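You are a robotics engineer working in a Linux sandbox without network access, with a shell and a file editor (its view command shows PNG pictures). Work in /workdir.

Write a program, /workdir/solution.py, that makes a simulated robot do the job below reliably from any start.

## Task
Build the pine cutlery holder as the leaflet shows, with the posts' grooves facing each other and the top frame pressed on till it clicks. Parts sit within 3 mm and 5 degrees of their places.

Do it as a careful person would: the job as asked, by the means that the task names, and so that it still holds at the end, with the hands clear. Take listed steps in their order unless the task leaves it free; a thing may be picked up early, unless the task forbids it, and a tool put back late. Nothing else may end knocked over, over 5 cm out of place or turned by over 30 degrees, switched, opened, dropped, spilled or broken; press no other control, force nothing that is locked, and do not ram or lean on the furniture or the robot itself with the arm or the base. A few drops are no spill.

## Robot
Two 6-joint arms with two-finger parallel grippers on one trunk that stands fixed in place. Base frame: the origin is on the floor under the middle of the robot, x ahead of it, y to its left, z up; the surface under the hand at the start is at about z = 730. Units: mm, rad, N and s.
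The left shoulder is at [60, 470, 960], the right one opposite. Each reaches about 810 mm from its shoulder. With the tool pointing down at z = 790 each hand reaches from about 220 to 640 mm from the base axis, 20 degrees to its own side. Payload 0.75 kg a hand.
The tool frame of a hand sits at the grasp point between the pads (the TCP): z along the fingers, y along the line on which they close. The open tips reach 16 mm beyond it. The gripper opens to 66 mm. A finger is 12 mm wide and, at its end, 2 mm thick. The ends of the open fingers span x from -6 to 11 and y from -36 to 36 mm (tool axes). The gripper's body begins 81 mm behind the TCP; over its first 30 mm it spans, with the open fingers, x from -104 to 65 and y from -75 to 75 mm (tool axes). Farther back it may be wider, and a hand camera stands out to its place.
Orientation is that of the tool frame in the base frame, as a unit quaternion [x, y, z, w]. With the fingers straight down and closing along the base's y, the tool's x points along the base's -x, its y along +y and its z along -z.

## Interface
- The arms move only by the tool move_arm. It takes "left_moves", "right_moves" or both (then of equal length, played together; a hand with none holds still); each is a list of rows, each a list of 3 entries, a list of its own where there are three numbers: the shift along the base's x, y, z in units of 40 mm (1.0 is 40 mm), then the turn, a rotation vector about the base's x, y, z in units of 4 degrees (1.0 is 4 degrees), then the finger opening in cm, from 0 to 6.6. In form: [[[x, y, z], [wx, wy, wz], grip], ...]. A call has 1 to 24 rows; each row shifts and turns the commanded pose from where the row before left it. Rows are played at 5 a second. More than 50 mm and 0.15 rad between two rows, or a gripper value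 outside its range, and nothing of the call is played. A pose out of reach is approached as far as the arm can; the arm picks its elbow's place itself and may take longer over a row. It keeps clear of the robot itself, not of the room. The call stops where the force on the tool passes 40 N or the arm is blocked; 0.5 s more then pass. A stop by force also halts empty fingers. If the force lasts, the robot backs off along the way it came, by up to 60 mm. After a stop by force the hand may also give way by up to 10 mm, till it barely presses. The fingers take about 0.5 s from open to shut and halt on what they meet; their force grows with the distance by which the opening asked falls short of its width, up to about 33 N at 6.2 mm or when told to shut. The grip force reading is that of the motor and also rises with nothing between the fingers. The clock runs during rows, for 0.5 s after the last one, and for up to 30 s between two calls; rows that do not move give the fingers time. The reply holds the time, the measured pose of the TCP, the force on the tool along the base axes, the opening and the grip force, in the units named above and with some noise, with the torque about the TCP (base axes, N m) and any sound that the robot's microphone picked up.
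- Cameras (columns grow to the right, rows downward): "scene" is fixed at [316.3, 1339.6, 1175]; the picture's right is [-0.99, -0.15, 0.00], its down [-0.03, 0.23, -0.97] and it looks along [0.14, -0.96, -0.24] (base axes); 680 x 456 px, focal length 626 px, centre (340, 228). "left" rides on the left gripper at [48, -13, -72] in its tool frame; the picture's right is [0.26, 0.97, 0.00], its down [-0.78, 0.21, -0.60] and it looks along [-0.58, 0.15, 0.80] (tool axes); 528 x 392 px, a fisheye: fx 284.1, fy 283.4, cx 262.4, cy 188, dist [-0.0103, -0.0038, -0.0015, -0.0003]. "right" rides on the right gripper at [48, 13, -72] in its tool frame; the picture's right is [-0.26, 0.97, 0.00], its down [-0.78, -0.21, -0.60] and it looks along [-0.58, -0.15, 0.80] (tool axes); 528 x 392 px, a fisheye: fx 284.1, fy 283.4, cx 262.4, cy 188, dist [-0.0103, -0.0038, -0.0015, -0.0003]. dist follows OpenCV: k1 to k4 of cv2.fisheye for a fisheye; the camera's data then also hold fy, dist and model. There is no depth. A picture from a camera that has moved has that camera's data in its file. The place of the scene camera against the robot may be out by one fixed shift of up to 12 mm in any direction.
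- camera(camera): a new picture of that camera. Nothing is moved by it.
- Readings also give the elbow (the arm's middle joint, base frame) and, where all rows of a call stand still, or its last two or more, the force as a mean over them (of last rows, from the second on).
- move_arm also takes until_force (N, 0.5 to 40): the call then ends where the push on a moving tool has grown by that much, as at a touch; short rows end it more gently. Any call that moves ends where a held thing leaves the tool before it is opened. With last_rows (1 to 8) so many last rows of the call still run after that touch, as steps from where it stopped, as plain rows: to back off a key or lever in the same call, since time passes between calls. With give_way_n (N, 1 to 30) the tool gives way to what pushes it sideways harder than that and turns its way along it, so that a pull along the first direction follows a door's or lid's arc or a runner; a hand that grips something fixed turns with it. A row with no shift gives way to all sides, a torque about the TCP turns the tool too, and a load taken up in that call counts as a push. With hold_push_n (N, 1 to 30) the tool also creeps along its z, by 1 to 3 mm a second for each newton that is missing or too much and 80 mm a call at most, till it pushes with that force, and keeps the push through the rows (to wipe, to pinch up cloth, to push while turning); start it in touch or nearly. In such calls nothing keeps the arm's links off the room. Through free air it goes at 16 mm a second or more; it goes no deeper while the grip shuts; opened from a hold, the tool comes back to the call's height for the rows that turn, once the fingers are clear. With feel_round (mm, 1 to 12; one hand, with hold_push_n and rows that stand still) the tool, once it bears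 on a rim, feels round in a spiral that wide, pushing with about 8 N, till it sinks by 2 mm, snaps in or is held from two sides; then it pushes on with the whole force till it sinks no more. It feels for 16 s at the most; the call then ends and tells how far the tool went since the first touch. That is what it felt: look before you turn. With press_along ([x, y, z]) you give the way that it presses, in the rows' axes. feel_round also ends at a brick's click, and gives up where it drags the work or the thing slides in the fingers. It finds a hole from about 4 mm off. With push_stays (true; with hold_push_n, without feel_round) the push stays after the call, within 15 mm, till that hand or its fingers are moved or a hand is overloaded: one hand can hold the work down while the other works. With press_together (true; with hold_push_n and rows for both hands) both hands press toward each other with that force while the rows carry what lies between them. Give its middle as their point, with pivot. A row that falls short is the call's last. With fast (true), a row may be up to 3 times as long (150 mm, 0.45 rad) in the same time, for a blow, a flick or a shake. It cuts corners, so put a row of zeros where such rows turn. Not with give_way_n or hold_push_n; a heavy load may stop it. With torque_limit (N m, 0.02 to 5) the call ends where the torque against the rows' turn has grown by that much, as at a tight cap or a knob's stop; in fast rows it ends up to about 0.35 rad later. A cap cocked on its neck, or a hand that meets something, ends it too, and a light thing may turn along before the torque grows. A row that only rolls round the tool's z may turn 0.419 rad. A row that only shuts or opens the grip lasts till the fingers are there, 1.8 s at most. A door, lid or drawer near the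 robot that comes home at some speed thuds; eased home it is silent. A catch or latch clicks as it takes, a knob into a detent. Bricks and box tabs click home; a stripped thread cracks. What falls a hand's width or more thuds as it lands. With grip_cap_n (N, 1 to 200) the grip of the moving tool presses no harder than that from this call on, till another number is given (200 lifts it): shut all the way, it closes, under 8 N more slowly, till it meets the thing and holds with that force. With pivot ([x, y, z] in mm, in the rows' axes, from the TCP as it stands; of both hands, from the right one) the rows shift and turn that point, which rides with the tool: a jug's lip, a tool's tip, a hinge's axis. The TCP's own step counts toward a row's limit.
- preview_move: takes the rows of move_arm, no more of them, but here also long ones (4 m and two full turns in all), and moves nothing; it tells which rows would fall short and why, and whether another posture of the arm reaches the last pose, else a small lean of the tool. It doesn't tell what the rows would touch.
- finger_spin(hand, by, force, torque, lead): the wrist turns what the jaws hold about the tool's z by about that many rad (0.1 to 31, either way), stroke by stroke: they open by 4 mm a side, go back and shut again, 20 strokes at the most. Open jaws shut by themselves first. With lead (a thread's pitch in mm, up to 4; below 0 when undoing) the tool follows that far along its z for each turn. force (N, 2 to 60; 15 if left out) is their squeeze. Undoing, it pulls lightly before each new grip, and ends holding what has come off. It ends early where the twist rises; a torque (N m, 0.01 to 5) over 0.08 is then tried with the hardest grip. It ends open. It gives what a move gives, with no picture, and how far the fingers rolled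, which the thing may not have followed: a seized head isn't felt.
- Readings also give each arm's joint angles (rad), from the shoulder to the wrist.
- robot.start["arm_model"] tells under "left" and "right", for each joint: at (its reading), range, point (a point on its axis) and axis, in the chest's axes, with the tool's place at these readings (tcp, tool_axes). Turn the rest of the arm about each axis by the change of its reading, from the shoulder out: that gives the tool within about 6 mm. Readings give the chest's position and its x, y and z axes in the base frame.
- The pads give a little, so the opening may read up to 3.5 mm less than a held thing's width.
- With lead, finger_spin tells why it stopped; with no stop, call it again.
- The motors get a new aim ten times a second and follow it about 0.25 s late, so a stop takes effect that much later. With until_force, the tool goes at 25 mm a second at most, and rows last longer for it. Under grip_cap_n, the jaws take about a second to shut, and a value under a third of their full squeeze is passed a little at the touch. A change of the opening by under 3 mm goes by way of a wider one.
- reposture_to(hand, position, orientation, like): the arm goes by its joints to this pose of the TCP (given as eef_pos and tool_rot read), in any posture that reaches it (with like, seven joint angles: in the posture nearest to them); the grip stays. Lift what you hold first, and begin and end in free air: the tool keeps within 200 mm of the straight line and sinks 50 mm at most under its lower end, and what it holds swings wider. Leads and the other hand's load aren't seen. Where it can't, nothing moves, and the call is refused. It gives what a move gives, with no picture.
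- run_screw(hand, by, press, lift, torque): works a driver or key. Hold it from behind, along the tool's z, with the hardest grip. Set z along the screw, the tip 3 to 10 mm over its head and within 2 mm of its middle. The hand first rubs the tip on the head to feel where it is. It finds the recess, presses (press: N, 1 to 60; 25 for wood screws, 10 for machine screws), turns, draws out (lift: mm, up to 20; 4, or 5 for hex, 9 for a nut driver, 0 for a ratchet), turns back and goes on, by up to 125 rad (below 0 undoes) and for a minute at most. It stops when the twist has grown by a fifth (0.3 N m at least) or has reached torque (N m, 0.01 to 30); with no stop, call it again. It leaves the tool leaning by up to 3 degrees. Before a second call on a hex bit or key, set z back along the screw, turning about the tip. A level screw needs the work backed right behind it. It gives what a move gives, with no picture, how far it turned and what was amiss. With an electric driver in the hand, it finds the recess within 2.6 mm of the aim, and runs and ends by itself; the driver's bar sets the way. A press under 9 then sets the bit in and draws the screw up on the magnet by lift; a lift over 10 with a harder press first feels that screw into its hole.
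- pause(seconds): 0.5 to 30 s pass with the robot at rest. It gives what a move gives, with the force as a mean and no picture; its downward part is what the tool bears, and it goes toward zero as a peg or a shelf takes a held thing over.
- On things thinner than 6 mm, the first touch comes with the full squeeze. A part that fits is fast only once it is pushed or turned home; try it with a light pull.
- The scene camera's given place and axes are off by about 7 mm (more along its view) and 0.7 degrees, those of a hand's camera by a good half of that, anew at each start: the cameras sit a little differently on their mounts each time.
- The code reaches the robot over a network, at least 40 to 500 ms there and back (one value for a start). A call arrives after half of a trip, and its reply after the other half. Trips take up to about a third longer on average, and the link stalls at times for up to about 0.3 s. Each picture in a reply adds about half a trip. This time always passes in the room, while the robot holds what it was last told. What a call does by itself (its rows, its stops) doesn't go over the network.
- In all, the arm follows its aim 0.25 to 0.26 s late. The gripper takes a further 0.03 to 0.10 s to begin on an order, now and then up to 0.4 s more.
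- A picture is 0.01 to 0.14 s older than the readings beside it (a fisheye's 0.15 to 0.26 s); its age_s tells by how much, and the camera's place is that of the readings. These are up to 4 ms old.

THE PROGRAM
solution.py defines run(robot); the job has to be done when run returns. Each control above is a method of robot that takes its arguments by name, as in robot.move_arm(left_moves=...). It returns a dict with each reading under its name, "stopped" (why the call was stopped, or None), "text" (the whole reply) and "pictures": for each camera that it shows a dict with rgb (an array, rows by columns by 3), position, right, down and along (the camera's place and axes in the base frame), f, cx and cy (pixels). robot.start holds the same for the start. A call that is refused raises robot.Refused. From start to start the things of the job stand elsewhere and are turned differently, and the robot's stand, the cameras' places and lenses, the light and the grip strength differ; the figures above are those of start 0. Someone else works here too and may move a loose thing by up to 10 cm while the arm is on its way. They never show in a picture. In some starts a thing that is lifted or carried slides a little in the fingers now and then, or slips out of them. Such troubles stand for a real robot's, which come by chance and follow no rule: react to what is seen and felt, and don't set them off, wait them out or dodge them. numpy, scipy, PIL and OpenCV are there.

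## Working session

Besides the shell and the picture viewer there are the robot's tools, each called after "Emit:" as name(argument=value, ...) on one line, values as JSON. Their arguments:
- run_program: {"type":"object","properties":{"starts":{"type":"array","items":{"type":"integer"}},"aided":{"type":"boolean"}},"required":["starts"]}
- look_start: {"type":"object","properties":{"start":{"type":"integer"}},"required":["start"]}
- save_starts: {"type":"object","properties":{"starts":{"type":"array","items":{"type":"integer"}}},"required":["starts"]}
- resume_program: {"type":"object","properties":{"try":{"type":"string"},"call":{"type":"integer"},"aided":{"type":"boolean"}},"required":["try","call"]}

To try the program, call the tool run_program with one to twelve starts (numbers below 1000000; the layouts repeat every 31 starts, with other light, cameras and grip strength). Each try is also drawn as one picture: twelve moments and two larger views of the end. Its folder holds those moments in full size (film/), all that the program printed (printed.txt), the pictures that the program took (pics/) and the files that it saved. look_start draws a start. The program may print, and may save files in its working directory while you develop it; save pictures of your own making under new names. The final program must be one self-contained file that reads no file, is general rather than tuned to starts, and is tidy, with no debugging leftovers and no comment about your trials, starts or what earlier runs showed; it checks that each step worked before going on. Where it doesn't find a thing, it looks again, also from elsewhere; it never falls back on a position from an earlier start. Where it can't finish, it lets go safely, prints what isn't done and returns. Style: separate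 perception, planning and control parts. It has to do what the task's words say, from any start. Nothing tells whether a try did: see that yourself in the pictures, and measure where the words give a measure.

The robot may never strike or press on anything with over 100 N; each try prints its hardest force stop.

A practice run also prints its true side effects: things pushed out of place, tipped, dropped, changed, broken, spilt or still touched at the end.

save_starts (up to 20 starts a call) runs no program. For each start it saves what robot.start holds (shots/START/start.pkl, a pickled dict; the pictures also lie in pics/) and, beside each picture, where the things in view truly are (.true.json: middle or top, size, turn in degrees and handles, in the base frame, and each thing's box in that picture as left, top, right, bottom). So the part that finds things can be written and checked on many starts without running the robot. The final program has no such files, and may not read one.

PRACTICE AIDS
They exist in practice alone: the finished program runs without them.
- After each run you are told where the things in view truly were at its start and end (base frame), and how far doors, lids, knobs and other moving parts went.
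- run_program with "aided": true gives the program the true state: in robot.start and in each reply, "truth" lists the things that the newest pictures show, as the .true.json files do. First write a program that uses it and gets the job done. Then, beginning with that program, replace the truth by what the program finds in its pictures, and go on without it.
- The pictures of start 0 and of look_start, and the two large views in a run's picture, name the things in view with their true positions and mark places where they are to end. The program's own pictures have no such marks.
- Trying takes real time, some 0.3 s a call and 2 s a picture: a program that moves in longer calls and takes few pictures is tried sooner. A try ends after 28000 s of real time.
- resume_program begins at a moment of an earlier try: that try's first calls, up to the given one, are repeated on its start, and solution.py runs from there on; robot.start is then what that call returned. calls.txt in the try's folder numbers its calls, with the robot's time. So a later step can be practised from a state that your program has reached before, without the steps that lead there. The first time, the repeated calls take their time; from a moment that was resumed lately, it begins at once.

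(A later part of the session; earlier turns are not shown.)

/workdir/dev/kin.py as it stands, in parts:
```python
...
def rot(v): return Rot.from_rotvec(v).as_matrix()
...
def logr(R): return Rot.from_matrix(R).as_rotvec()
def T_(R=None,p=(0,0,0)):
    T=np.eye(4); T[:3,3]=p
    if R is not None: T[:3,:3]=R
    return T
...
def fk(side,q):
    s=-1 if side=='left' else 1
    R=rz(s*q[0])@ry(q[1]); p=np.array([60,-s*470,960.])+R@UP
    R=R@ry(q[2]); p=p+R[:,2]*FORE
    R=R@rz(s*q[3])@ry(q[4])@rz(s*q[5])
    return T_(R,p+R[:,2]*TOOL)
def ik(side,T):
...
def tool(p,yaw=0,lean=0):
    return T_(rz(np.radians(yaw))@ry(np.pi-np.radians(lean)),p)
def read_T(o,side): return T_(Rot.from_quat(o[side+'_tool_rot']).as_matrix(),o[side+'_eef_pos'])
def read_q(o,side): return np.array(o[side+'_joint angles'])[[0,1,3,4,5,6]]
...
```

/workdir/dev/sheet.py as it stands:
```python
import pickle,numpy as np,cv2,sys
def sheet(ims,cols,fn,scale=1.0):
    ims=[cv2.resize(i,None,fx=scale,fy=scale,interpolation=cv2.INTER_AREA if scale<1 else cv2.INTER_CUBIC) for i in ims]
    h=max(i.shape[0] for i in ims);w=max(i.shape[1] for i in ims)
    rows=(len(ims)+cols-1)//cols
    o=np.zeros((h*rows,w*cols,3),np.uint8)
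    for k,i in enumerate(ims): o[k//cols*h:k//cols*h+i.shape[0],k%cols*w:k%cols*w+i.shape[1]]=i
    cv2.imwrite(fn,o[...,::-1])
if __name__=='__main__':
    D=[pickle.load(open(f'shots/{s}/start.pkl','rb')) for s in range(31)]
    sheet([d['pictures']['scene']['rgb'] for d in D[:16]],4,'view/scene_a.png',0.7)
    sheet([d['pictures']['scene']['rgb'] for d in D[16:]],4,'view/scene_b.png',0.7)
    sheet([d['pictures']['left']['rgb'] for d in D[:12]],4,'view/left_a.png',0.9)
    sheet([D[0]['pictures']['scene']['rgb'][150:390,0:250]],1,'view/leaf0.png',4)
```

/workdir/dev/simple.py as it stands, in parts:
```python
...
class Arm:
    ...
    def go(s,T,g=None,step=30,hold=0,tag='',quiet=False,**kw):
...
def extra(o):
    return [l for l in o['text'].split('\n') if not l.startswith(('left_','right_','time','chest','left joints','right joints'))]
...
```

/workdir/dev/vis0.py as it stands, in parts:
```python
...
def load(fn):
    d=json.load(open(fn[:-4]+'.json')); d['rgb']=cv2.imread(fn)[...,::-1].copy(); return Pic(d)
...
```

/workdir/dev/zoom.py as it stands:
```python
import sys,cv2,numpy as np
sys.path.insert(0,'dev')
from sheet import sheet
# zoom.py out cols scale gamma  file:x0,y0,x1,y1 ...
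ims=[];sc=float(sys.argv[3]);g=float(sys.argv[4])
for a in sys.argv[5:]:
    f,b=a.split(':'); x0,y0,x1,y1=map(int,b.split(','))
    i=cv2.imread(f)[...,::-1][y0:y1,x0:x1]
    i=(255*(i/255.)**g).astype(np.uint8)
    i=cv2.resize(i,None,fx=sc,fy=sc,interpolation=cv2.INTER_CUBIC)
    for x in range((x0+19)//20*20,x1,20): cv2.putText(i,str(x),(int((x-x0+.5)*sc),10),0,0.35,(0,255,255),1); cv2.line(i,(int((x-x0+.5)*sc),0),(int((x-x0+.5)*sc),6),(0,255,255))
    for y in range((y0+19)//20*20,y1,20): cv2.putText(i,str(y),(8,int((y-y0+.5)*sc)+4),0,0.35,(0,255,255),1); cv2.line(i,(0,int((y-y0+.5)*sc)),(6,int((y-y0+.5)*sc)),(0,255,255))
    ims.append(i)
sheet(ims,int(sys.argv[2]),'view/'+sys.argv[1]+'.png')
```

```bash
cd /workdir; cat > solution.py <<'E'
import sys; sys.path.insert(0,'/workdir/dev')
from simple import *
def run(robot):
    log=[]; rng=np.random.default_rng(1)
    A={s:Arm(robot,s,log) for s in('left','right')}
    def jgo(a,q,n=None,hold=0,tag=''):
        q0=ik(a.side,a.T); T1=fk(a.side,q)
        n=n or int(max(1,np.ceil(np.linalg.norm(T1[:3,3]-a.T[:3,3])/25),np.ceil(np.abs(q-q0).sum()/.12)))
        rows=[];T=a.T
        for k in range(1,n+1):
            U=fk(a.side,q0+(q-q0)*k/n); rows.append([list((U[:3,3]-T[:3,3])/40),list(np.degrees(logr(U[:3,:3]@T[:3,:3].T))/4),a.g]); T=U
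        rows+=[[[0,0,0],[0,0,0],a.g]]*hold
        while rows:
            o=robot.move_arm(**{a.side+'_moves':rows[:24]}); rows=rows[24:]
            if o['stopped'] or extra(o): print(o['stopped'],extra(o))
        a.T=T; log.append((tag,a.side,T.copy(),o))
    for s,sg in(('left',1),('right',-1)):
        o=A['right' if s=='left' else 'left']; o.go(tool([330,-sg*380,1000],sg*15),quiet=True)
        a=A[s]
        for k in range(45):
            while True:
                r=rng.uniform(330,700); az=rng.uniform(-65,-5)*sg; lean=rng.uniform(0,45)
                T=tool([60+r*np.cos(np.radians(az)),sg*470+r*np.sin(np.radians(az)),rng.uniform(900,960)],az+rng.uniform(-40,40),lean)
                q=ik(s,T)
                if q is not None and q[2]>.6 and q[4]>.45 and T[0,3]<560 and T[0,3]>250 and sg*T[1,3]>-120: break
            jgo(a,q+rng.choice([-1,1],6)*.05); jgo(a,q,n=4,hold=4,tag='id')
        if s=='left':
            T=tool([450,60,890],-45,25); q=ik(s,T)
            for n in (1,4,20):
                for k in range(6):
                    jgo(a,ik(s,T_(None,[0,0,50])@T)); jgo(a,ik(s,T_(None,[0,0,10])@T),n=6,tag=f'pre{n}'); jgo(a,q,n=n,tag=f'rep{n}')
            for k in range(15): jgo(a,ik(s,T_(None,[0,0,-.3*k])@T),n=1,tag='tiny')
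    pickle.dump(log,open('log.pkl','wb'))
E
```

```text
(no output)
```

Emit:
run_program(starts=[0,24])

```text
start 0: the program ran to its end; ended at 825 s after 286 calls; force stops 0; side effects: none; picture: runs/008_start0/film.png
truly, at the start (base frame, mm): pine base middle [480.0, 100.0, 740.0], turned 98.0 degrees; corner post middle [395.0, 462.0, 793.0], turned 0.0 degrees; corner post middle [394.0, 396.0, 793.0], turned -90.0 degrees; corner post middle [394.0, 330.0, 793.0], turned 180.0 degrees; corner post middle [393.0, 264.0, 793.0], turned 0.0 degrees; wide panel middle [477.0, 362.0, 782.0], turned 90.0 degrees; wide panel middle [562.0, 361.0, 782.0], turned 90.0 degrees; narrow panel middle [370.0, -128.0, 782.0], turned -86.0 degrees; narrow panel middle [455.0, -122.0, 782.0], turned -86.0 degrees; narrow panel middle [539.0, -117.0, 782.0], turned -86.0 degrees; top frame middle [369.0, -272.0, 752.0], turned -107.0 degrees; post board middle [479.0, 362.0, 743.0], turned -90.0 degrees; panel board middle [459.0, -197.0, 743.0], turned -86.0 degrees
truly, at the end (base frame, mm): pine base middle [480.0, 100.0, 740.0], turned 98.0 degrees; corner post middle [395.0, 462.0, 793.0], turned 0.0 degrees; corner post middle [394.0, 396.0, 793.0], turned -90.0 degrees; corner post middle [394.0, 330.0, 793.0], turned 180.0 degrees; corner post middle [393.0, 264.0, 793.0], turned 0.0 degrees; wide panel middle [477.0, 362.0, 782.0], turned 90.0 degrees; wide panel middle [562.0, 361.0, 782.0], turned 90.0 degrees; narrow panel middle [370.0, -128.0, 782.0], turned -86.0 degrees; narrow panel middle [455.0, -122.0, 782.0], turned -86.0 degrees; narrow panel middle [539.0, -117.0, 782.0], turned -86.0 degrees; top frame middle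 [369.0, -272.0, 752.0], turned -107.0 degrees; panel board middle [459.0, -197.0, 743.0], turned -86.0 degrees; post board middle [479.0, 362.0, 743.0], turned -90.0 degrees; cup middle [714.0, -67.0, 767.0], turned -86.0 degrees; saucer middle [713.0, -50.0, 741.0], turned -90.0 degrees; kettle lid middle [840.0, -255.0, 924.0], turned to -0.0 degrees (shut 0.0, open 82.0)
truly, parts that move: kettle switch turns from 0 (shut) to 14 (open) degrees: 0 at the start, 0 to 0 on the way, 0 at the end; kettle lid turns from 0 (shut) to 82 (open) degrees: -0 at the start, -0 to -0 on the way, -0 at the end

start 24: the program ran to its end; ended at 830 s after 287 calls; force stops 0; side effects: none; picture: runs/008_start24/film.png
truly, at the start (base frame, mm): pine base middle [566.0, -14.0, 740.0], turned -165.0 degrees; corner post middle [455.0, 340.0, 793.0], turned 0.0 degrees; corner post middle [454.0, 274.0, 793.0], turned -90.0 degrees; corner post middle [454.0, 208.0, 793.0], turned 180.0 degrees; corner post middle [454.0, 142.0, 793.0], turned 0.0 degrees; wide panel middle [537.0, 240.0, 782.0], turned 90.0 degrees; wide panel middle [622.0, 239.0, 782.0], turned 90.0 degrees; narrow panel middle [431.0, -192.0, 782.0], turned -97.0 degrees; narrow panel middle [516.0, -201.0, 782.0], turned -97.0 degrees; narrow panel middle [600.0, -211.0, 782.0], turned -97.0 degrees; top frame middle [452.0, -303.0, 752.0], turned -176.0 degrees; panel board middle [507.0, -276.0, 743.0], turned -97.0 degrees; post board middle [539.0, 240.0, 743.0], turned -90.0 degrees
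truly, at the end (base frame, mm): pine base middle [566.0, -14.0, 740.0], turned -165.0 degrees; corner post middle [455.0, 340.0, 793.0], turned 0.0 degrees; corner post middle [454.0, 274.0, 793.0], turned -90.0 degrees; corner post middle [454.0, 208.0, 793.0], turned 180.0 degrees; corner post middle [454.0, 142.0, 793.0], turned 0.0 degrees; wide panel middle [537.0, 240.0, 782.0], turned 90.0 degrees; wide panel middle [622.0, 239.0, 782.0], turned 90.0 degrees; narrow panel middle [431.0, -192.0, 782.0], turned -97.0 degrees; narrow panel middle [516.0, -201.0, 782.0], turned -97.0 degrees; narrow panel middle [600.0, -211.0, 782.0], turned -97.0 degrees; top frame middle [452.0, -303.0, 752.0], turned -176.0 degrees; panel board middle [507.0, -276.0, 743.0], turned -97.0 degrees; post board middle [539.0, 240.0, 743.0], turned -90.0 degrees; cup middle [764.0, -167.0, 767.0], turned -86.0 degrees; saucer middle [763.0, -150.0, 741.0], turned -90.0 degrees; silver sachet middle [737.0, -2.0, 733.0]
truly, parts that move: kettle switch turns from 0 (shut) to 14 (open) degrees: 0 at the start, 0 to 0 on the way, 0 at the end; kettle lid turns from 0 (shut) to 82 (open) degrees: -0 at the start, -0 to -0 on the way, -0 at the end
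```

```bash
cd /workdir; cat > dev/an2.py <<'E'
import sys; sys.path.insert(0,'dev')
from kin import *
import pickle
np.set_printoptions(suppress=True,linewidth=200,precision=2)
def jac(side,q):
    T=fk(side,q); J=np.zeros((6,6))
    for j in range(6):
        d=q.copy(); d[j]+=1e-6; U=fk(side,d); J[:3,j]=(U[:3,3]-T[:3,3])/1e-6; J[3:,j]=logr(U[:3,:3]@T[:3,:3].T)/1e-6
    return J
for run in ('runs/008_start0','runs/008_start24'):
  print(open(run+'/printed.txt').read()[:500])
  log=pickle.load(open(run+'/log.pkl','rb'))
  for side in('left','right'):
    X=[]
    for k,(tag,s,T,o) in enumerate(log):
        if s==side and tag=='id':
            qc=ik(s,T); q=ik(s,read_T(o,s)); sg=np.sign(qc-ik(s,log[k-1][2])); J=jac(s,q)
            tau=J[:3].T@np.array(o[s+'_contact_force'])/1e3+J[3:].T@np.array(o[s+'_torque'])
            Tq=fk(s,q); w=Tq[:3,3]-200*Tq[:3,2]; r=np.hypot(w[0]-60,abs(w[1]-(470 if s=='left' else -470)))
            X.append(np.r_[(q-qc)*1e3,sg,tau,q,(q-read_q(o,s))*1e3])
    X=np.array(X); print(run,side,'q(pose)-q(read)',X[:,24:].mean(0),X[:,24:].std(0))
    q=X[:,18:24]
    g2=np.sin(q[:,1]+.197); g3=np.sin(q[:,1]+q[:,2]); gt=np.array([np.cross(fk(side,a)[:3,2],[0,0,-1])@jac(side,a)[3:] for a in q])
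    for j in range(6):
        G=[np.ones(len(X))]+([g2,g3] if j==1 else [g3] if j==2 else [])+([gt[:,j]] if j in(1,2,3,4) else [])
        A=np.c_[X[:,6+j],np.array(G).T]; c=np.linalg.lstsq(A,X[:,j],rcond=None)[0]; r1=(A@c-X[:,j]).std()
        A2=np.c_[X[:,12+j],np.array(G).T]; c2=np.linalg.lstsq(A2,X[:,j],rcond=None)[0]
        c3=np.linalg.lstsq(A,X[:,12+j],rcond=None)[0]
        print(j,'sign fit',c,round(r1,2),'| tau fit',c2,round((A2@c2-X[:,j]).std(),2),'| tau~sign',c3,round((A@c3-X[:,12+j]).std(),3))
  for tag in('pre1','rep1','pre4','rep4','pre20','rep20','tiny'):
    E=np.array([(read_T(o,s)[:3,3]-T[:3,3])+np.cross(logr(read_T(o,s)[:3,:3]@T[:3,:3].T),[0,0,-85]) for t,s,T,o in log if t==tag]); print(tag,E.mean(0),E.std(0))
  print(E.T)
E
python3 dev/an2.py
```

```text
runs/008_start0 left q(pose)-q(read) [ 0.02 -2.29  2.21  0.12 -0.58  0.99] [0.86 0.85 1.3  1.59 1.39 1.6 ]
0 sign fit [-3.89 -5.  ] 4.51 | tau fit [ 3.74 -4.24] 5.79 | tau~sign [-0.08 -0.05] 0.325
1 sign fit [-10.99  -2.78  16.49   2.27  -0.18] 4.76 | tau fit [  3.6   56.41  19.37 -59.29 -13.72] 10.6 | tau~sign [-0.47  7.77  0.87 -8.75 -0.5 ] 0.898
2 sign fit [ -7.8  -64.12  76.39  20.43] 7.05 | tau fit [  3.7  -46.72  58.76  15.61] 7.82 | tau~sign [-1.67 -2.84  2.72  1.06] 0.832
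3 sign fit [ -1.1   12.17 -75.44] 7.43 | tau fit [  0.01  12.25 -75.38] 7.51 | tau~sign [-0.03  0.01  0.15] 0.133
4 sign fit [ -2.61   1.65 -23.86] 10.85 | tau fit [  0.58   1.74 -22.28] 11.13 | tau~sign [-0.17 -0.41  0.45] 1.15
5 sign fit [ -6.24 -12.2 ] 14.52 | tau fit [ 91.26 -11.91] 14.61 | tau~sign [-0.05 -0.  ] 0.042
runs/008_start0 right q(pose)-q(read) [-0.23 -2.1   2.17 -0.19 -0.25  0.89] [0.81 0.91 1.04 1.7  1.37 1.92]
0 sign fit [ -4.03 -10.4 ] 3.63 | tau fit [  5.58 -10.47] 4.85 | tau~sign [-0.21 -0.09] 0.353
1 sign fit [-13.02 -16.11  34.58   7.91 -12.82] 7.92 | tau fit [  5.27  31.25  54.88 -49.82 -28.51] 13.46 | tau~sign [-0.63  2.66  0.31 -2.74  0.16] 0.9
2 sign fit [-10.54  -9.87   0.38  23.62] 12.55 | tau fit [  5.43 -16.84   7.97  24.04] 12.34 | tau~sign [-1.85  1.37 -1.49 -0.04] 0.721
3 sign fit [ 2.21 24.35 43.03] 16.41 | tau fit [-16.08  24.79  45.08] 16.19 | tau~sign [-0.14  0.03  0.13] 0.165
4 sign fit [ -0.88  33.57 -43.59] 19.81 | tau fit [ -4.31  33.63 -43.12] 19.1 | tau~sign [-0.11 -0.2   0.53] 1.229
5 sign fit [ -6.05 -19.46] 18.16 | tau fit [ 38.4 -19.1] 18.91 | tau~sign [-0.06 -0.01] 0.048
pre1 [-0.85 -0.22 -0.53] [0.34 0.45 0.24]
rep1 [-1.14 -0.09 -0.57] [0.21 0.26 0.35]
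pre4 [-1.45 -0.18 -0.53] [0.52 0.41 0.39]
rep4 [-1.25 -0.57 -0.47] [0.25 0.33 0.4 ]
pre20 [-1.33 -0.84 -0.4 ] [0.2  0.19 0.35]
rep20 [-1.61 -0.64 -0.55] [0.2  0.32 0.37]
tiny [-1.69 -0.5  -1.06] [0.18 0.16 0.25]
[[-1.54 -1.64 -1.64 -1.42 -1.64 -1.74 -1.94 -1.52 -1.62 -1.52 -1.62 -1.62 -1.72 -2.04 -2.04]
 [-0.61 -0.51 -0.41 -0.74 -0.41 -0.31 -0.21 -0.74 -0.64 -0.64 -0.54 -0.54 -0.54 -0.31 -0.31]
 [-0.9  -1.   -0.9  -1.4  -1.3  -1.3  -1.2  -1.   -1.   -0.8  -0.7  -0.6  -1.   -1.4  -1.4 ]]

runs/008_start24 left q(pose)-q(read) [ 0.02 -2.35  2.54 -0.27 -0.91  0.69] [0.74 1.05 1.7  1.53 1.51 1.79]
0 sign fit [-3.48 -7.67] 3.55 | tau fit [ 3.95 -6.82] 4.77 | tau~sign [-0.14 -0.1 ] 0.292
1 sign fit [-10.52 -32.39  14.69  30.93   0.17] 6.42 | tau fit [  4.54  12.76  13.08 -13.87 -10.94] 10.86 | tau~sign [-0.48  7.03  1.37 -8.15 -0.47] 0.819
2 sign fit [ -7.42 -32.71  39.36  17.11] 10.1 | tau fit [ 4.   -8.37 14.92 10.1 ] 10.45 | tau~sign [-1.43 -4.3   4.15  1.54] 0.898
3 sign fit [  1.29  21.81 -32.55] 10.26 | tau fit [ -4.55  21.72 -31.67] 10.32 | tau~sign [-0.04 -0.    0.22] 0.135
4 sign fit [ -2.03  11.14 -17.33] 17.01 | tau fit [  0.01  11.03 -15.87] 17.13 | tau~sign [-0.2  -0.49  0.85] 1.063
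5 sign fit [ -4.32 -19.14] 12.98 | tau fit [ 77.89 -18.13] 12.05 | tau~sign [-0.07 -0.01] 0.051
runs/008_start24 right q(pose)-q(read) [-0.07 -2.13  2.05  0.02 -0.49  0.68] [0.77 0.89 1.07 1.58 1.17 1.65]
0 sign fit [ -4.16 -10.56] 3.89 | tau fit [  4.66 -10.68] 5.27 | tau~sign [-0.25 -0.1 ] 0.351
1 sign fit [-12.25  -2.75  38.    -8.2  -10.98] 7.39 | tau fit [  5.35  56.79  59.39 -79.05 -28.2 ] 12.85 | tau~sign [-0.59 -1.05 -0.34  1.4   0.7 ] 0.724
2 sign fit [-8.37 -8.64 -2.07 28.21] 11.04 | tau fit [  5.06   3.74 -13.72  24.64] 11.18 | tau~sign [-1.35 -2.27  2.09  0.87] 0.886
3 sign fit [ 3.36 24.61 24.36] 14.47 | tau fit [-14.89  24.9   23.73] 14.62 | tau~sign [-0.08  0.02  0.08] 0.157
4 sign fit [ -0.17  31.96 -51.63] 18.16 | tau fit [ -4.16  31.17 -49.2 ] 17.61 | tau~sign [-0.09 -0.28  0.75] 1.066
5 sign fit [ -4.14 -21.65] 16.04 | tau fit [ 61.74 -21.28] 15.82 | tau~sign [-0.06 -0.01] 0.046
pre1 [-3.34  0.14  1.13] [0.33 0.31 0.53]
rep1 [-3.25  0.01  1.27] [0.55 0.51 0.42]
pre4 [-3.58 -0.38  1.47] [0.33 0.34 0.5 ]
rep4 [-3.33 -0.68  1.52] [0.23 0.21 0.38]
pre20 [-3.74 -0.32  1.13] [0.18 0.31 0.27]
rep20 [-3.54 -0.39  1.12] [0.36 0.35 0.74]
tiny [-4.09  0.06  0.31] [0.28 0.24 0.41]
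[[-4.1  -4.1  -4.1  -3.65 -3.66 -3.91 -4.01 -3.86 -4.05 -4.05 -4.2  -3.95 -4.35 -4.6  -4.7 ]
 [ 0.29  0.39  0.29  0.03 -0.39 -0.23 -0.13 -0.29 -0.07  0.03  0.19 -0.07  0.13  0.29  0.39]
 [-0.3  -0.1   0.    0.4   0.6   0.7   0.7   0.7   0.8   0.9   0.3   0.5  -0.2  -0.2  -0.1 ]]
```

```bash
cd /workdir; cat > dev/an3.py <<'E'
import sys; sys.path.insert(0,'dev')
from kin import *
import pickle
np.set_printoptions(suppress=True,linewidth=200,precision=1)
log=pickle.load(open('runs/008_start0/log.pkl','rb'))
for k,(tag,s,T,o) in enumerate(log):
    if s=='right' and tag=='id':
        M=read_T(o,s); print(M[:3,3]-T[:3,3],np.degrees(logr(M[:3,:3]@T[:3,:3].T)),(ik(s,M)-ik(s,T))*1e3,np.sign(ik(s,T)-ik(s,log[k-1][2])).astype(int),o[s+'_contact_force'],o['time'])
E
python3 dev/an3.py | head -30
```

```text
[ -2.6   1.  -16.8] [-0.9  3.   1.1] [ -5.6  50.8 -44.9  27.3  49.2 -12.6] [-1 -1  1 -1 -1  1] [11.8, 12.0, -0.2] 479.4
[-3.9 -4.   3.1] [-0.1  0.6  0.8] [ -5.4 -28.8  11.1  52.5   1.3 -66.5] [-1  1 -1 -1 -1  1] [-3.6, -4.1, 1.8] 495.0
[-2.2 -0.9  2.7] [0.4 1.1 0.5] [ -5.4  -8.3   3.4  34.9   7.5 -24.1] [-1  1  1  1  1 -1] [1.2, 2.2, 3.2] 506.1
[-1.2  1.5  8. ] [0.8 0.5 0.9] [ -6.  -12.7 -14.1  25.5  21.3 -34. ] [-1  1  1  1 -1  1] [0.0, 1.5, 3.8] 512.8
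[ -5.4  -2.1 -18. ] [-1.5  3.1  1. ] [ -3.8  35.3 -12.5  14.   42.4 -10. ] [-1 -1 -1  1  1  1] [-0.1, 1.0, -3.4] 522.0
[ 0.2 -0.9  6.9] [1.3 0.5 0.2] [-11.7  -3.3 -18.3  26.5  25.5 -21.9] [ 1  1  1 -1 -1  1] [1.8, 0.2, 3.0] 528.9
[-4.2 -2.6  1.4] [ 0.7  1.7 -0.2] [-11.5  -3.7  -1.3  25.5  29.4 -13.9] [ 1  1 -1  1 -1 -1] [-7.9, -3.8, -0.9] 533.8
[-0.4 -6.6 -3.3] [-0.5  1.4  0.6] [-14.7  -3.3   9.7  36.6  23.4 -39.6] [ 1  1 -1  1  1  1] [-4.6, -6.5, -1.1] 539.3
[ 0.7 -3.1  4.1] [0.3 1.1 0.3] [-13.9  -9.1  -1.9  33.8  16.9 -32.7] [ 1  1  1  1 -1 -1] [-1.9, -1.6, 2.2] 544.9
[ -4.   -3.5 -12.1] [ 0.5  2.3 -0.2] [-13.   17.1   8.3  27.2   9.  -19.5] [ 1 -1 -1 -1  1 -1] [0.0, -0.2, -4.2] 551.0
[-5.1 -4.5  1.3] [ 0.4  1.  -0.4] [-10.7 -14.2  15.   16.5  11.8 -10.5] [ 1  1 -1  1 -1 -1] [-6.5, -3.8, -0.2] 555.0
[  1.1  -1.6 -11.2] [-0.3  2.9 -0. ] [-13.6  35.8 -28.2  28.2  39.2  -7.9] [ 1 -1  1 -1  1 -1] [9.9, 8.0, -0.6] 561.8
[ 1.4 -2.1  5.7] [0.1 1.2 0.2] [-12.4  -1.  -17.2  20.9  28.3 -18.2] [ 1  1  1  1 -1  1] [1.1, 0.7, 2.8] 567.0
[  0.6  -5.4 -17.7] [-1.1  2.3  0.3] [-14.4  22.8   5.6  31.6   9.7 -26.5] [ 1 -1 -1 -1 -1  1] [0.0, 0.1, -2.5] 572.9
[-0.4 -5.3  0.6] [-0.8  2.2 -0.2] [-15.    4.4 -10.7  19.5  44.   -3. ] [ 1  1 -1  1  1 -1] [-5.6, -7.9, -1.2] 580.2
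[ 2.3 -1.9 -3.9] [-0.7  2.   0.5] [-17.7  22.8 -22.3  24.2  40.4 -24.9] [ 1 -1  1  1  1  1] [5.6, 6.2, -0.7] 584.6
[-7.5 -2.  -2.9] [-0.2  2.5  1.1] [-10.1   3.1  -0.9 -15.4  50.6  11.8] [-1 -1 -1  1 -1 -1] [-1.6, -0.3, -4.5] 591.8
[  0.7  -4.2 -13.6] [-1.   2.2  0.2] [-13.7  24.1  -4.9  30.3  18.2 -23.8] [ 1 -1  1 -1 -1  1] [7.7, 11.2, -1.0] 603.9
[-6.  -3.  -0.3] [-0.4  2.2  1. ] [ -8.1  -1.   -3.3  25.3  46.  -22.7] [-1  1 -1  1 -1 -1] [-6.4, -4.3, -0.8] 610.9
[-5.8 -3.4  1.3] [0.  0.3 1.2] [  1.7 -26.4  25.   11.1 -13.  -22.3] [-1  1 -1 -1 -1  1] [-3.5, -4.6, -0.1] 622.4
[-2.1 -5.7 -3.5] [-0.3  1.2  0.7] [-10.3 -10.8  23.8  30.6  -1.8 -35. ] [ 1  1 -1  1  1  1] [-5.5, -7.4, 0.5] 631.9
[-8.1 -1.8 -8.5] [-0.1  1.5  0.9] [ -2.3  -3.1  27.3  26.  -13.3 -30.4] [-1 -1 -1 -1  1  1] [-1.1, 0.2, -5.2] 639.3
[-6.7 -4.3  0.3] [-0.4  2.1  0.2] [ -4.8 -10.5   8.7  37.3  28.3 -22.1] [-1  1 -1 -1 -1 -1] [-4.1, -5.6, -0.4] 648.0
[-0.9 -2.4  2. ] [0.9 2.1 0.3] [-22.7   6.6 -17.2  -7.5  56.   11.8] [ 1 -1  1 -1 -1 -1] [7.1, 0.9, -1.1] 658.0
[-0.9 -2.2  7.8] [1.  0.7 0.7] [-18.9 -14.7 -10.5 -28.7  46.8  26.4] [ 1  1  1 -1 -1 -1] [0.8, -1.0, 1.5] 662.2
[-1.2  2.2  7.5] [1.3 0.6 1.3] [ -9.2  -7.  -18.6 -22.9  51.9  23.1] [-1  1  1 -1 -1 -1] [1.5, 0.3, 2.3] 666.9
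[ -6.8  -4.  -11.4] [0.3 1.7 0. ] [-10.4   5.7  27.6  16.8  -7.7 -17.1] [ 1 -1 -1 -1  1  1] [0.2, 0.0, -4.6] 679.0
[-2.5 -2.6 -2.6] [1.2 1.3 0.1] [-18.9   5.   -1.8  42.2  15.5 -43.6] [ 1 -1  1 -1  1  1] [7.1, -1.1, -1.7] 684.4
[-4.7 -4.6  1.1] [-0.   0.1  0.3] [ -7.7 -23.3  19.1   5.8  -2.6 -16.4] [ 1  1 -1  1 -1  1] [-4.1, -3.7, 0.1] 693.1
[-3.1 -0.2 -8.9] [-0.7  2.3  0.8] [ -6.4  22.1 -14.2  37.   34.2 -32.3] [-1 -1  1  1  1 -1] [5.5, 7.4, -1.7] 704.7
```

```bash
cd /workdir; cat > dev/an2.py <<'E'
import sys; sys.path.insert(0,'dev')
from kin import *
import pickle
from scipy.optimize import least_squares
np.set_printoptions(suppress=True,linewidth=200,precision=2)
def jac(side,q):
    T=fk(side,q); J=np.zeros((6,6))
    for j in range(6):
        d=q.copy(); d[j]+=1e-6; U=fk(side,d); J[:3,j]=(U[:3,3]-T[:3,3])/1e-6; J[3:,j]=logr(U[:3,:3]@T[:3,:3].T)/1e-6
    return J
for run in ('runs/008_start0','runs/008_start24'):
  log=pickle.load(open(run+'/log.pkl','rb')); st=pickle.load(open('shots/'+run.split('start')[1]+'/start.pkl','rb'))
  for side in('left','right'):
    D=[]
    for k,(tag,s,T,o) in enumerate(log):
        if s==side and tag=='id':
            q=ik(s,read_T(o,s)); J=jac(s,q); sg=np.sign(ik(s,T)-ik(s,log[k-1][2]))
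            D.append((T,q,sg,J,np.r_[o[s+'_contact_force'],o[s+'_torque']]))
    q=np.array([d[1] for d in D]); sg=np.array([d[2] for d in D])
    g2=np.sin(q[:,1]+.197); g3=np.sin(q[:,1]+q[:,2]); gt=np.array([np.cross(fk(side,d[1])[:3,2],[0,0,-1])@d[3][3:] for d in D])
    def cols(j): return np.array([sg[:,j]]+([g2] if j==1 else [])+([g3] if j in(1,2) else [])+([gt[:,j]] if j in(1,2,3,4) else [])).T
    def errs(x): return np.array([d[1]-ik(side,T_(d[0][:3,:3]@rot(x[3:]),d[0][:3,3]+x[:3])) for d in D])*1e3
    def res(x):
        E=errs(x); return np.concatenate([(E[:,j]-cols(j)@np.linalg.lstsq(cols(j),E[:,j],rcond=None)[0])/[1,2,2,4,3,6][j] for j in range(6)])
    x=least_squares(res,np.zeros(6),x_scale=[1,1,1,.005,.005,.005]).x; E=errs(x)
    print(run,side,'offset',x[:3],np.degrees(x[3:]),'if vertical',np.degrees(logr(read_T(st,side)[:3,:3].T@tool([0,0,0])[:3,:3])), st[side+'_eef_pos'])
    for nm,shift in (('tcp',0),):
      tau=np.array([d[3][:3].T@d[4][:3]/1e3+d[3][3:].T@d[4][3:] for d in D])
      for j in range(6):
        A=cols(j); c=np.linalg.lstsq(A,E[:,j],rcond=None)[0]
        B=A.copy(); B[:,0]=tau[:,j]; c2=np.linalg.lstsq(B,E[:,j],rcond=None)[0]
        c3=np.linalg.lstsq(A,tau[:,j],rcond=None)[0]
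        print(' ',j,'sign fit',c,round((A@c-E[:,j]).std(),2),'| tau fit',c2,round((B@c2-E[:,j]).std(),2),'| tau~sign',c3,round((A@c3-tau[:,j]).std(),3))
      tau=np.array([d[3][:3].T@d[4][:3]/1e3 for d in D])
      for j in range(3):
        A=cols(j); c3=np.linalg.lstsq(A,tau[:,j],rcond=None)[0]; print('   force only',j,c3,round((A@c3-tau[:,j]).std(),3))
E
python3 dev/an2.py
```

```text
runs/008_start0 left offset [ 0.29 -0.16  5.95] [ 0.55 -1.12 -0.01] if vertical [ 0.57 -1.03 -0.11] [372.2, 301.5, 1006.5]
  0 sign fit [-3.8] 2.39 | tau fit [1.67] 4.42 | tau~sign [-0.07] 0.325
  1 sign fit [-11.25  16.8   14.96  -1.55] 2.96 | tau fit [ 4.73  7.81 22.09 -8.36] 10.1 | tau~sign [-0.55 -0.75  0.27  0.47] 0.929
  2 sign fit [-6.82  5.41  4.77] 4.41 | tau fit [3.4  5.91 2.7 ] 5.11 | tau~sign [-1.64 -0.24  0.64] 0.843
  3 sign fit [-2.73  7.51] 4.14 | tau fit [8.3  6.29] 4.81 | tau~sign [-0.03  0.14] 0.133
  4 sign fit [-1.95  4.08] 4.29 | tau fit [0.69 5.67] 4.63 | tau~sign [-0.17 -0.84] 1.164
  5 sign fit [-3.47] 4.4 | tau fit [36.97] 5.04 | tau~sign [-0.05] 0.042
   force only 0 [-0.07] 0.347
   force only 1 [-0.57 -0.78  0.28  0.44] 0.949
   force only 2 [-1.65 -0.24  0.61] 0.845
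runs/008_start0 right offset [0.3  0.13 9.99] [-1.31 -0.61  0.12] if vertical [-1.15 -0.57  0.34] [283.5, -49.7, 1039.2]
  0 sign fit [-4.55] 2.26 | tau fit [6.34] 4.29 | tau~sign [-0.23] 0.354
  1 sign fit [-11.3   15.8   10.66  -0.42] 3.95 | tau fit [ 5.58 23.54  7.43 -6.72] 10.0 | tau~sign [-0.67 -0.35  0.31  0.67] 0.907
  2 sign fit [-8.14 11.37  3.55] 4.6 | tau fit [ 3.96 11.7   3.05] 5.01 | tau~sign [-1.85 -0.11  0.26] 0.726
  3 sign fit [-3.2   5.83] 3.79 | tau fit [8.97 6.45] 4.48 | tau~sign [-0.14  0.09] 0.165
  4 sign fit [-1.56  7.85] 3.39 | tau fit [-0.05  8.88] 3.72 | tau~sign [-0.06 -0.02] 1.232
  5 sign fit [-3.79] 5.5 | tau fit [37.37] 6.02 | tau~sign [-0.06] 0.048
   force only 0 [-0.24] 0.364
   force only 1 [-0.68 -0.32  0.25  0.71] 0.91
   force only 2 [-1.85 -0.15  0.29] 0.732
runs/008_start24 left offset [-0.43 -0.11  6.35] [ 1.09 -0.71 -0.06] if vertical [ 0.92 -0.8  -0.34] [325.2, 138.9, 1036.3]
  0 sign fit [-3.35] 1.9 | tau fit [3.17] 3.61 | tau~sign [-0.13] 0.292
  1 sign fit [-10.58  17.64   7.54   2.11] 2.72 | tau fit [ 5.4   6.83 15.03 -3.91] 9.12 | tau~sign [-0.55 -0.06 -0.02  0.37] 0.846
  2 sign fit [-5.97  8.6   0.55] 5.45 | tau fit [ 3.25  9.28 -2.28] 5.93 | tau~sign [-1.39 -0.33  0.92] 0.92
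  3 sign fit [-1.07  5.78] 3.78 | tau fit [6.02 4.45] 3.84 | tau~sign [-0.04  0.22] 0.135
  4 sign fit [-1.04  9.34] 4.46 | tau fit [ 1.11 10.56] 4.41 | tau~sign [-0.2  -0.69] 1.086
  5 sign fit [-4.4] 4.68 | tau fit [46.7] 5.05 | tau~sign [-0.07] 0.051
   force only 0 [-0.13] 0.307
   force only 1 [-0.56 -0.   -0.04  0.3 ] 0.869
   force only 2 [-1.39 -0.31  0.84] 0.946
runs/008_start24 right offset [0.63 0.31 9.19] [-1.26 -0.73 -0.  ] if vertical [-1.03 -0.57  0.23] [338.0, -99.5, 985.0]
  0 sign fit [-4.77] 2.41 | tau fit [6.14] 4.56 | tau~sign [-0.27] 0.352
  1 sign fit [-10.64  19.01   8.     1.21] 3.47 | tau fit [ 6.42 24.83  5.35 -4.19] 9.31 | tau~sign [-0.58 -0.09  0.2   0.49] 0.726
  2 sign fit [-6.16  7.73  9.63] 4.59 | tau fit [ 2.67  7.97 10.37] 6.32 | tau~sign [-1.34 -0.21  0.37] 0.898
  3 sign fit [-1.97  3.78] 5.32 | tau fit [16.83  3.5 ] 4.83 | tau~sign [-0.08  0.05] 0.157
  4 sign fit [-1.37  7.61] 3.41 | tau fit [1.16 8.48] 3.38 | tau~sign [-0.02  0.  ] 1.073
  5 sign fit [-3.05] 6.58 | tau fit [42.4] 6.41 | tau~sign [-0.06] 0.046
   force only 0 [-0.27] 0.363
   force only 1 [-0.6   0.    0.09  0.53] 0.748
   force only 2 [-1.34 -0.27  0.39] 0.905
```

```bash
cd /workdir; cat >> dev/an2.py <<'E'
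    # force model
    A=[];y=[]
    for k,d in enumerate(D):
        M=np.linalg.pinv(d[3][:3].T/1e3)
        A.append(np.c_[M*(E[k]/1e3),M[:,1]*g2[k],M[:,1]*g3[k],M[:,2]*g3[k],M[:,1]*gt[k,1],M[:,2]*gt[k,2],M[:,4]*gt[k,4]]); y.append(d[4][:3])
    A=np.concatenate(A); y=np.concatenate(y); c=np.linalg.lstsq(A,y,rcond=None)[0]; print('KP',c,(A@c-y).std(),y.std())
    A=[]
    for k,d in enumerate(D):
        M=np.linalg.pinv(d[3][:3].T/1e3); A.append(M*sg[k])
    A=np.concatenate(A); c=np.linalg.lstsq(A,y,rcond=None)[0]; print('FR',c,(A@c-y).std())
    A=[]
    for k,d in enumerate(D):
        M=np.linalg.inv(d[3].T/np.array([1e3]*3+[1]*3))[:3]; A.append(M*sg[k])
    A=np.concatenate(A); c=np.linalg.lstsq(A,y,rcond=None)[0]; print('FR6',c,(A@c-y).std())
E
python3 dev/an2.py | grep -E 'KP|FR'
```

```text
KP [ 24.95 117.94 211.31 121.72 185.42  -0.    -1.39  -1.9   -2.18   0.42   0.35   0.5 ] 2.0502381810036883 3.9242554097894797
FR [-0.11 -1.35 -1.92  0.07 -0.23  0.  ] 2.0019589499185857
FR6 [-0.09 -1.22 -0.8  -0.2  -0.1  -0.03] 0.8767147632417241
KP [ 52.48 113.55 224.31 101.87 212.31   0.    -1.51  -1.16  -3.     0.74  -0.26  -1.44] 2.0423204698813477 4.158610879181225
FR [-0.24 -1.36 -2.03  0.55  0.25  0.  ] 1.9881601303838738
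FR6 [-0.21 -1.27 -0.91 -0.    0.01  0.04] 0.9319987966779684
KP [ 43.93 113.62 194.85 203.09 254.02  -0.    -1.35  -0.89  -2.75   0.57  -0.27   2.49] 1.9883069371595965 3.67079498235316
FR [-0.17 -1.3  -1.6   0.01 -0.28  0.  ] 2.1000786792009998
FR6 [-0.14 -1.2  -0.63 -0.03 -0.05 -0.09] 1.3010889819088098
KP [ 51.56 111.56 137.71 133.47 331.99   0.    -1.61  -0.27  -2.63  -0.91   1.12  -1.01] 2.08646942435357 3.709463373389542
FR [-0.28 -1.36 -1.44  0.73  0.38  0.  ] 2.029234558948538
FR6 [-0.25 -1.29 -0.64 -0.05 -0.11 -0.  ] 1.219380914973701
```

```bash
cd /workdir; P=runs/006_start0/pics; python3 dev/zoom.py a 2 1.85 0.45 runs/004_start0/pics/028_left.png:0,60,528,392 $P/031_left.png:0,60,528,392 $P/033_left.png:0,60,528,392 runs/007_start0/pics/014_right.png:0,60,528,392; python3 dev/zoom.py b 3 4.2 0.5 $P/049_right.png:300,70,450,330 $P/055_right.png:190,60,400,330 $P/087_right.png:240,50,390,320
```

```text
(no output)
```

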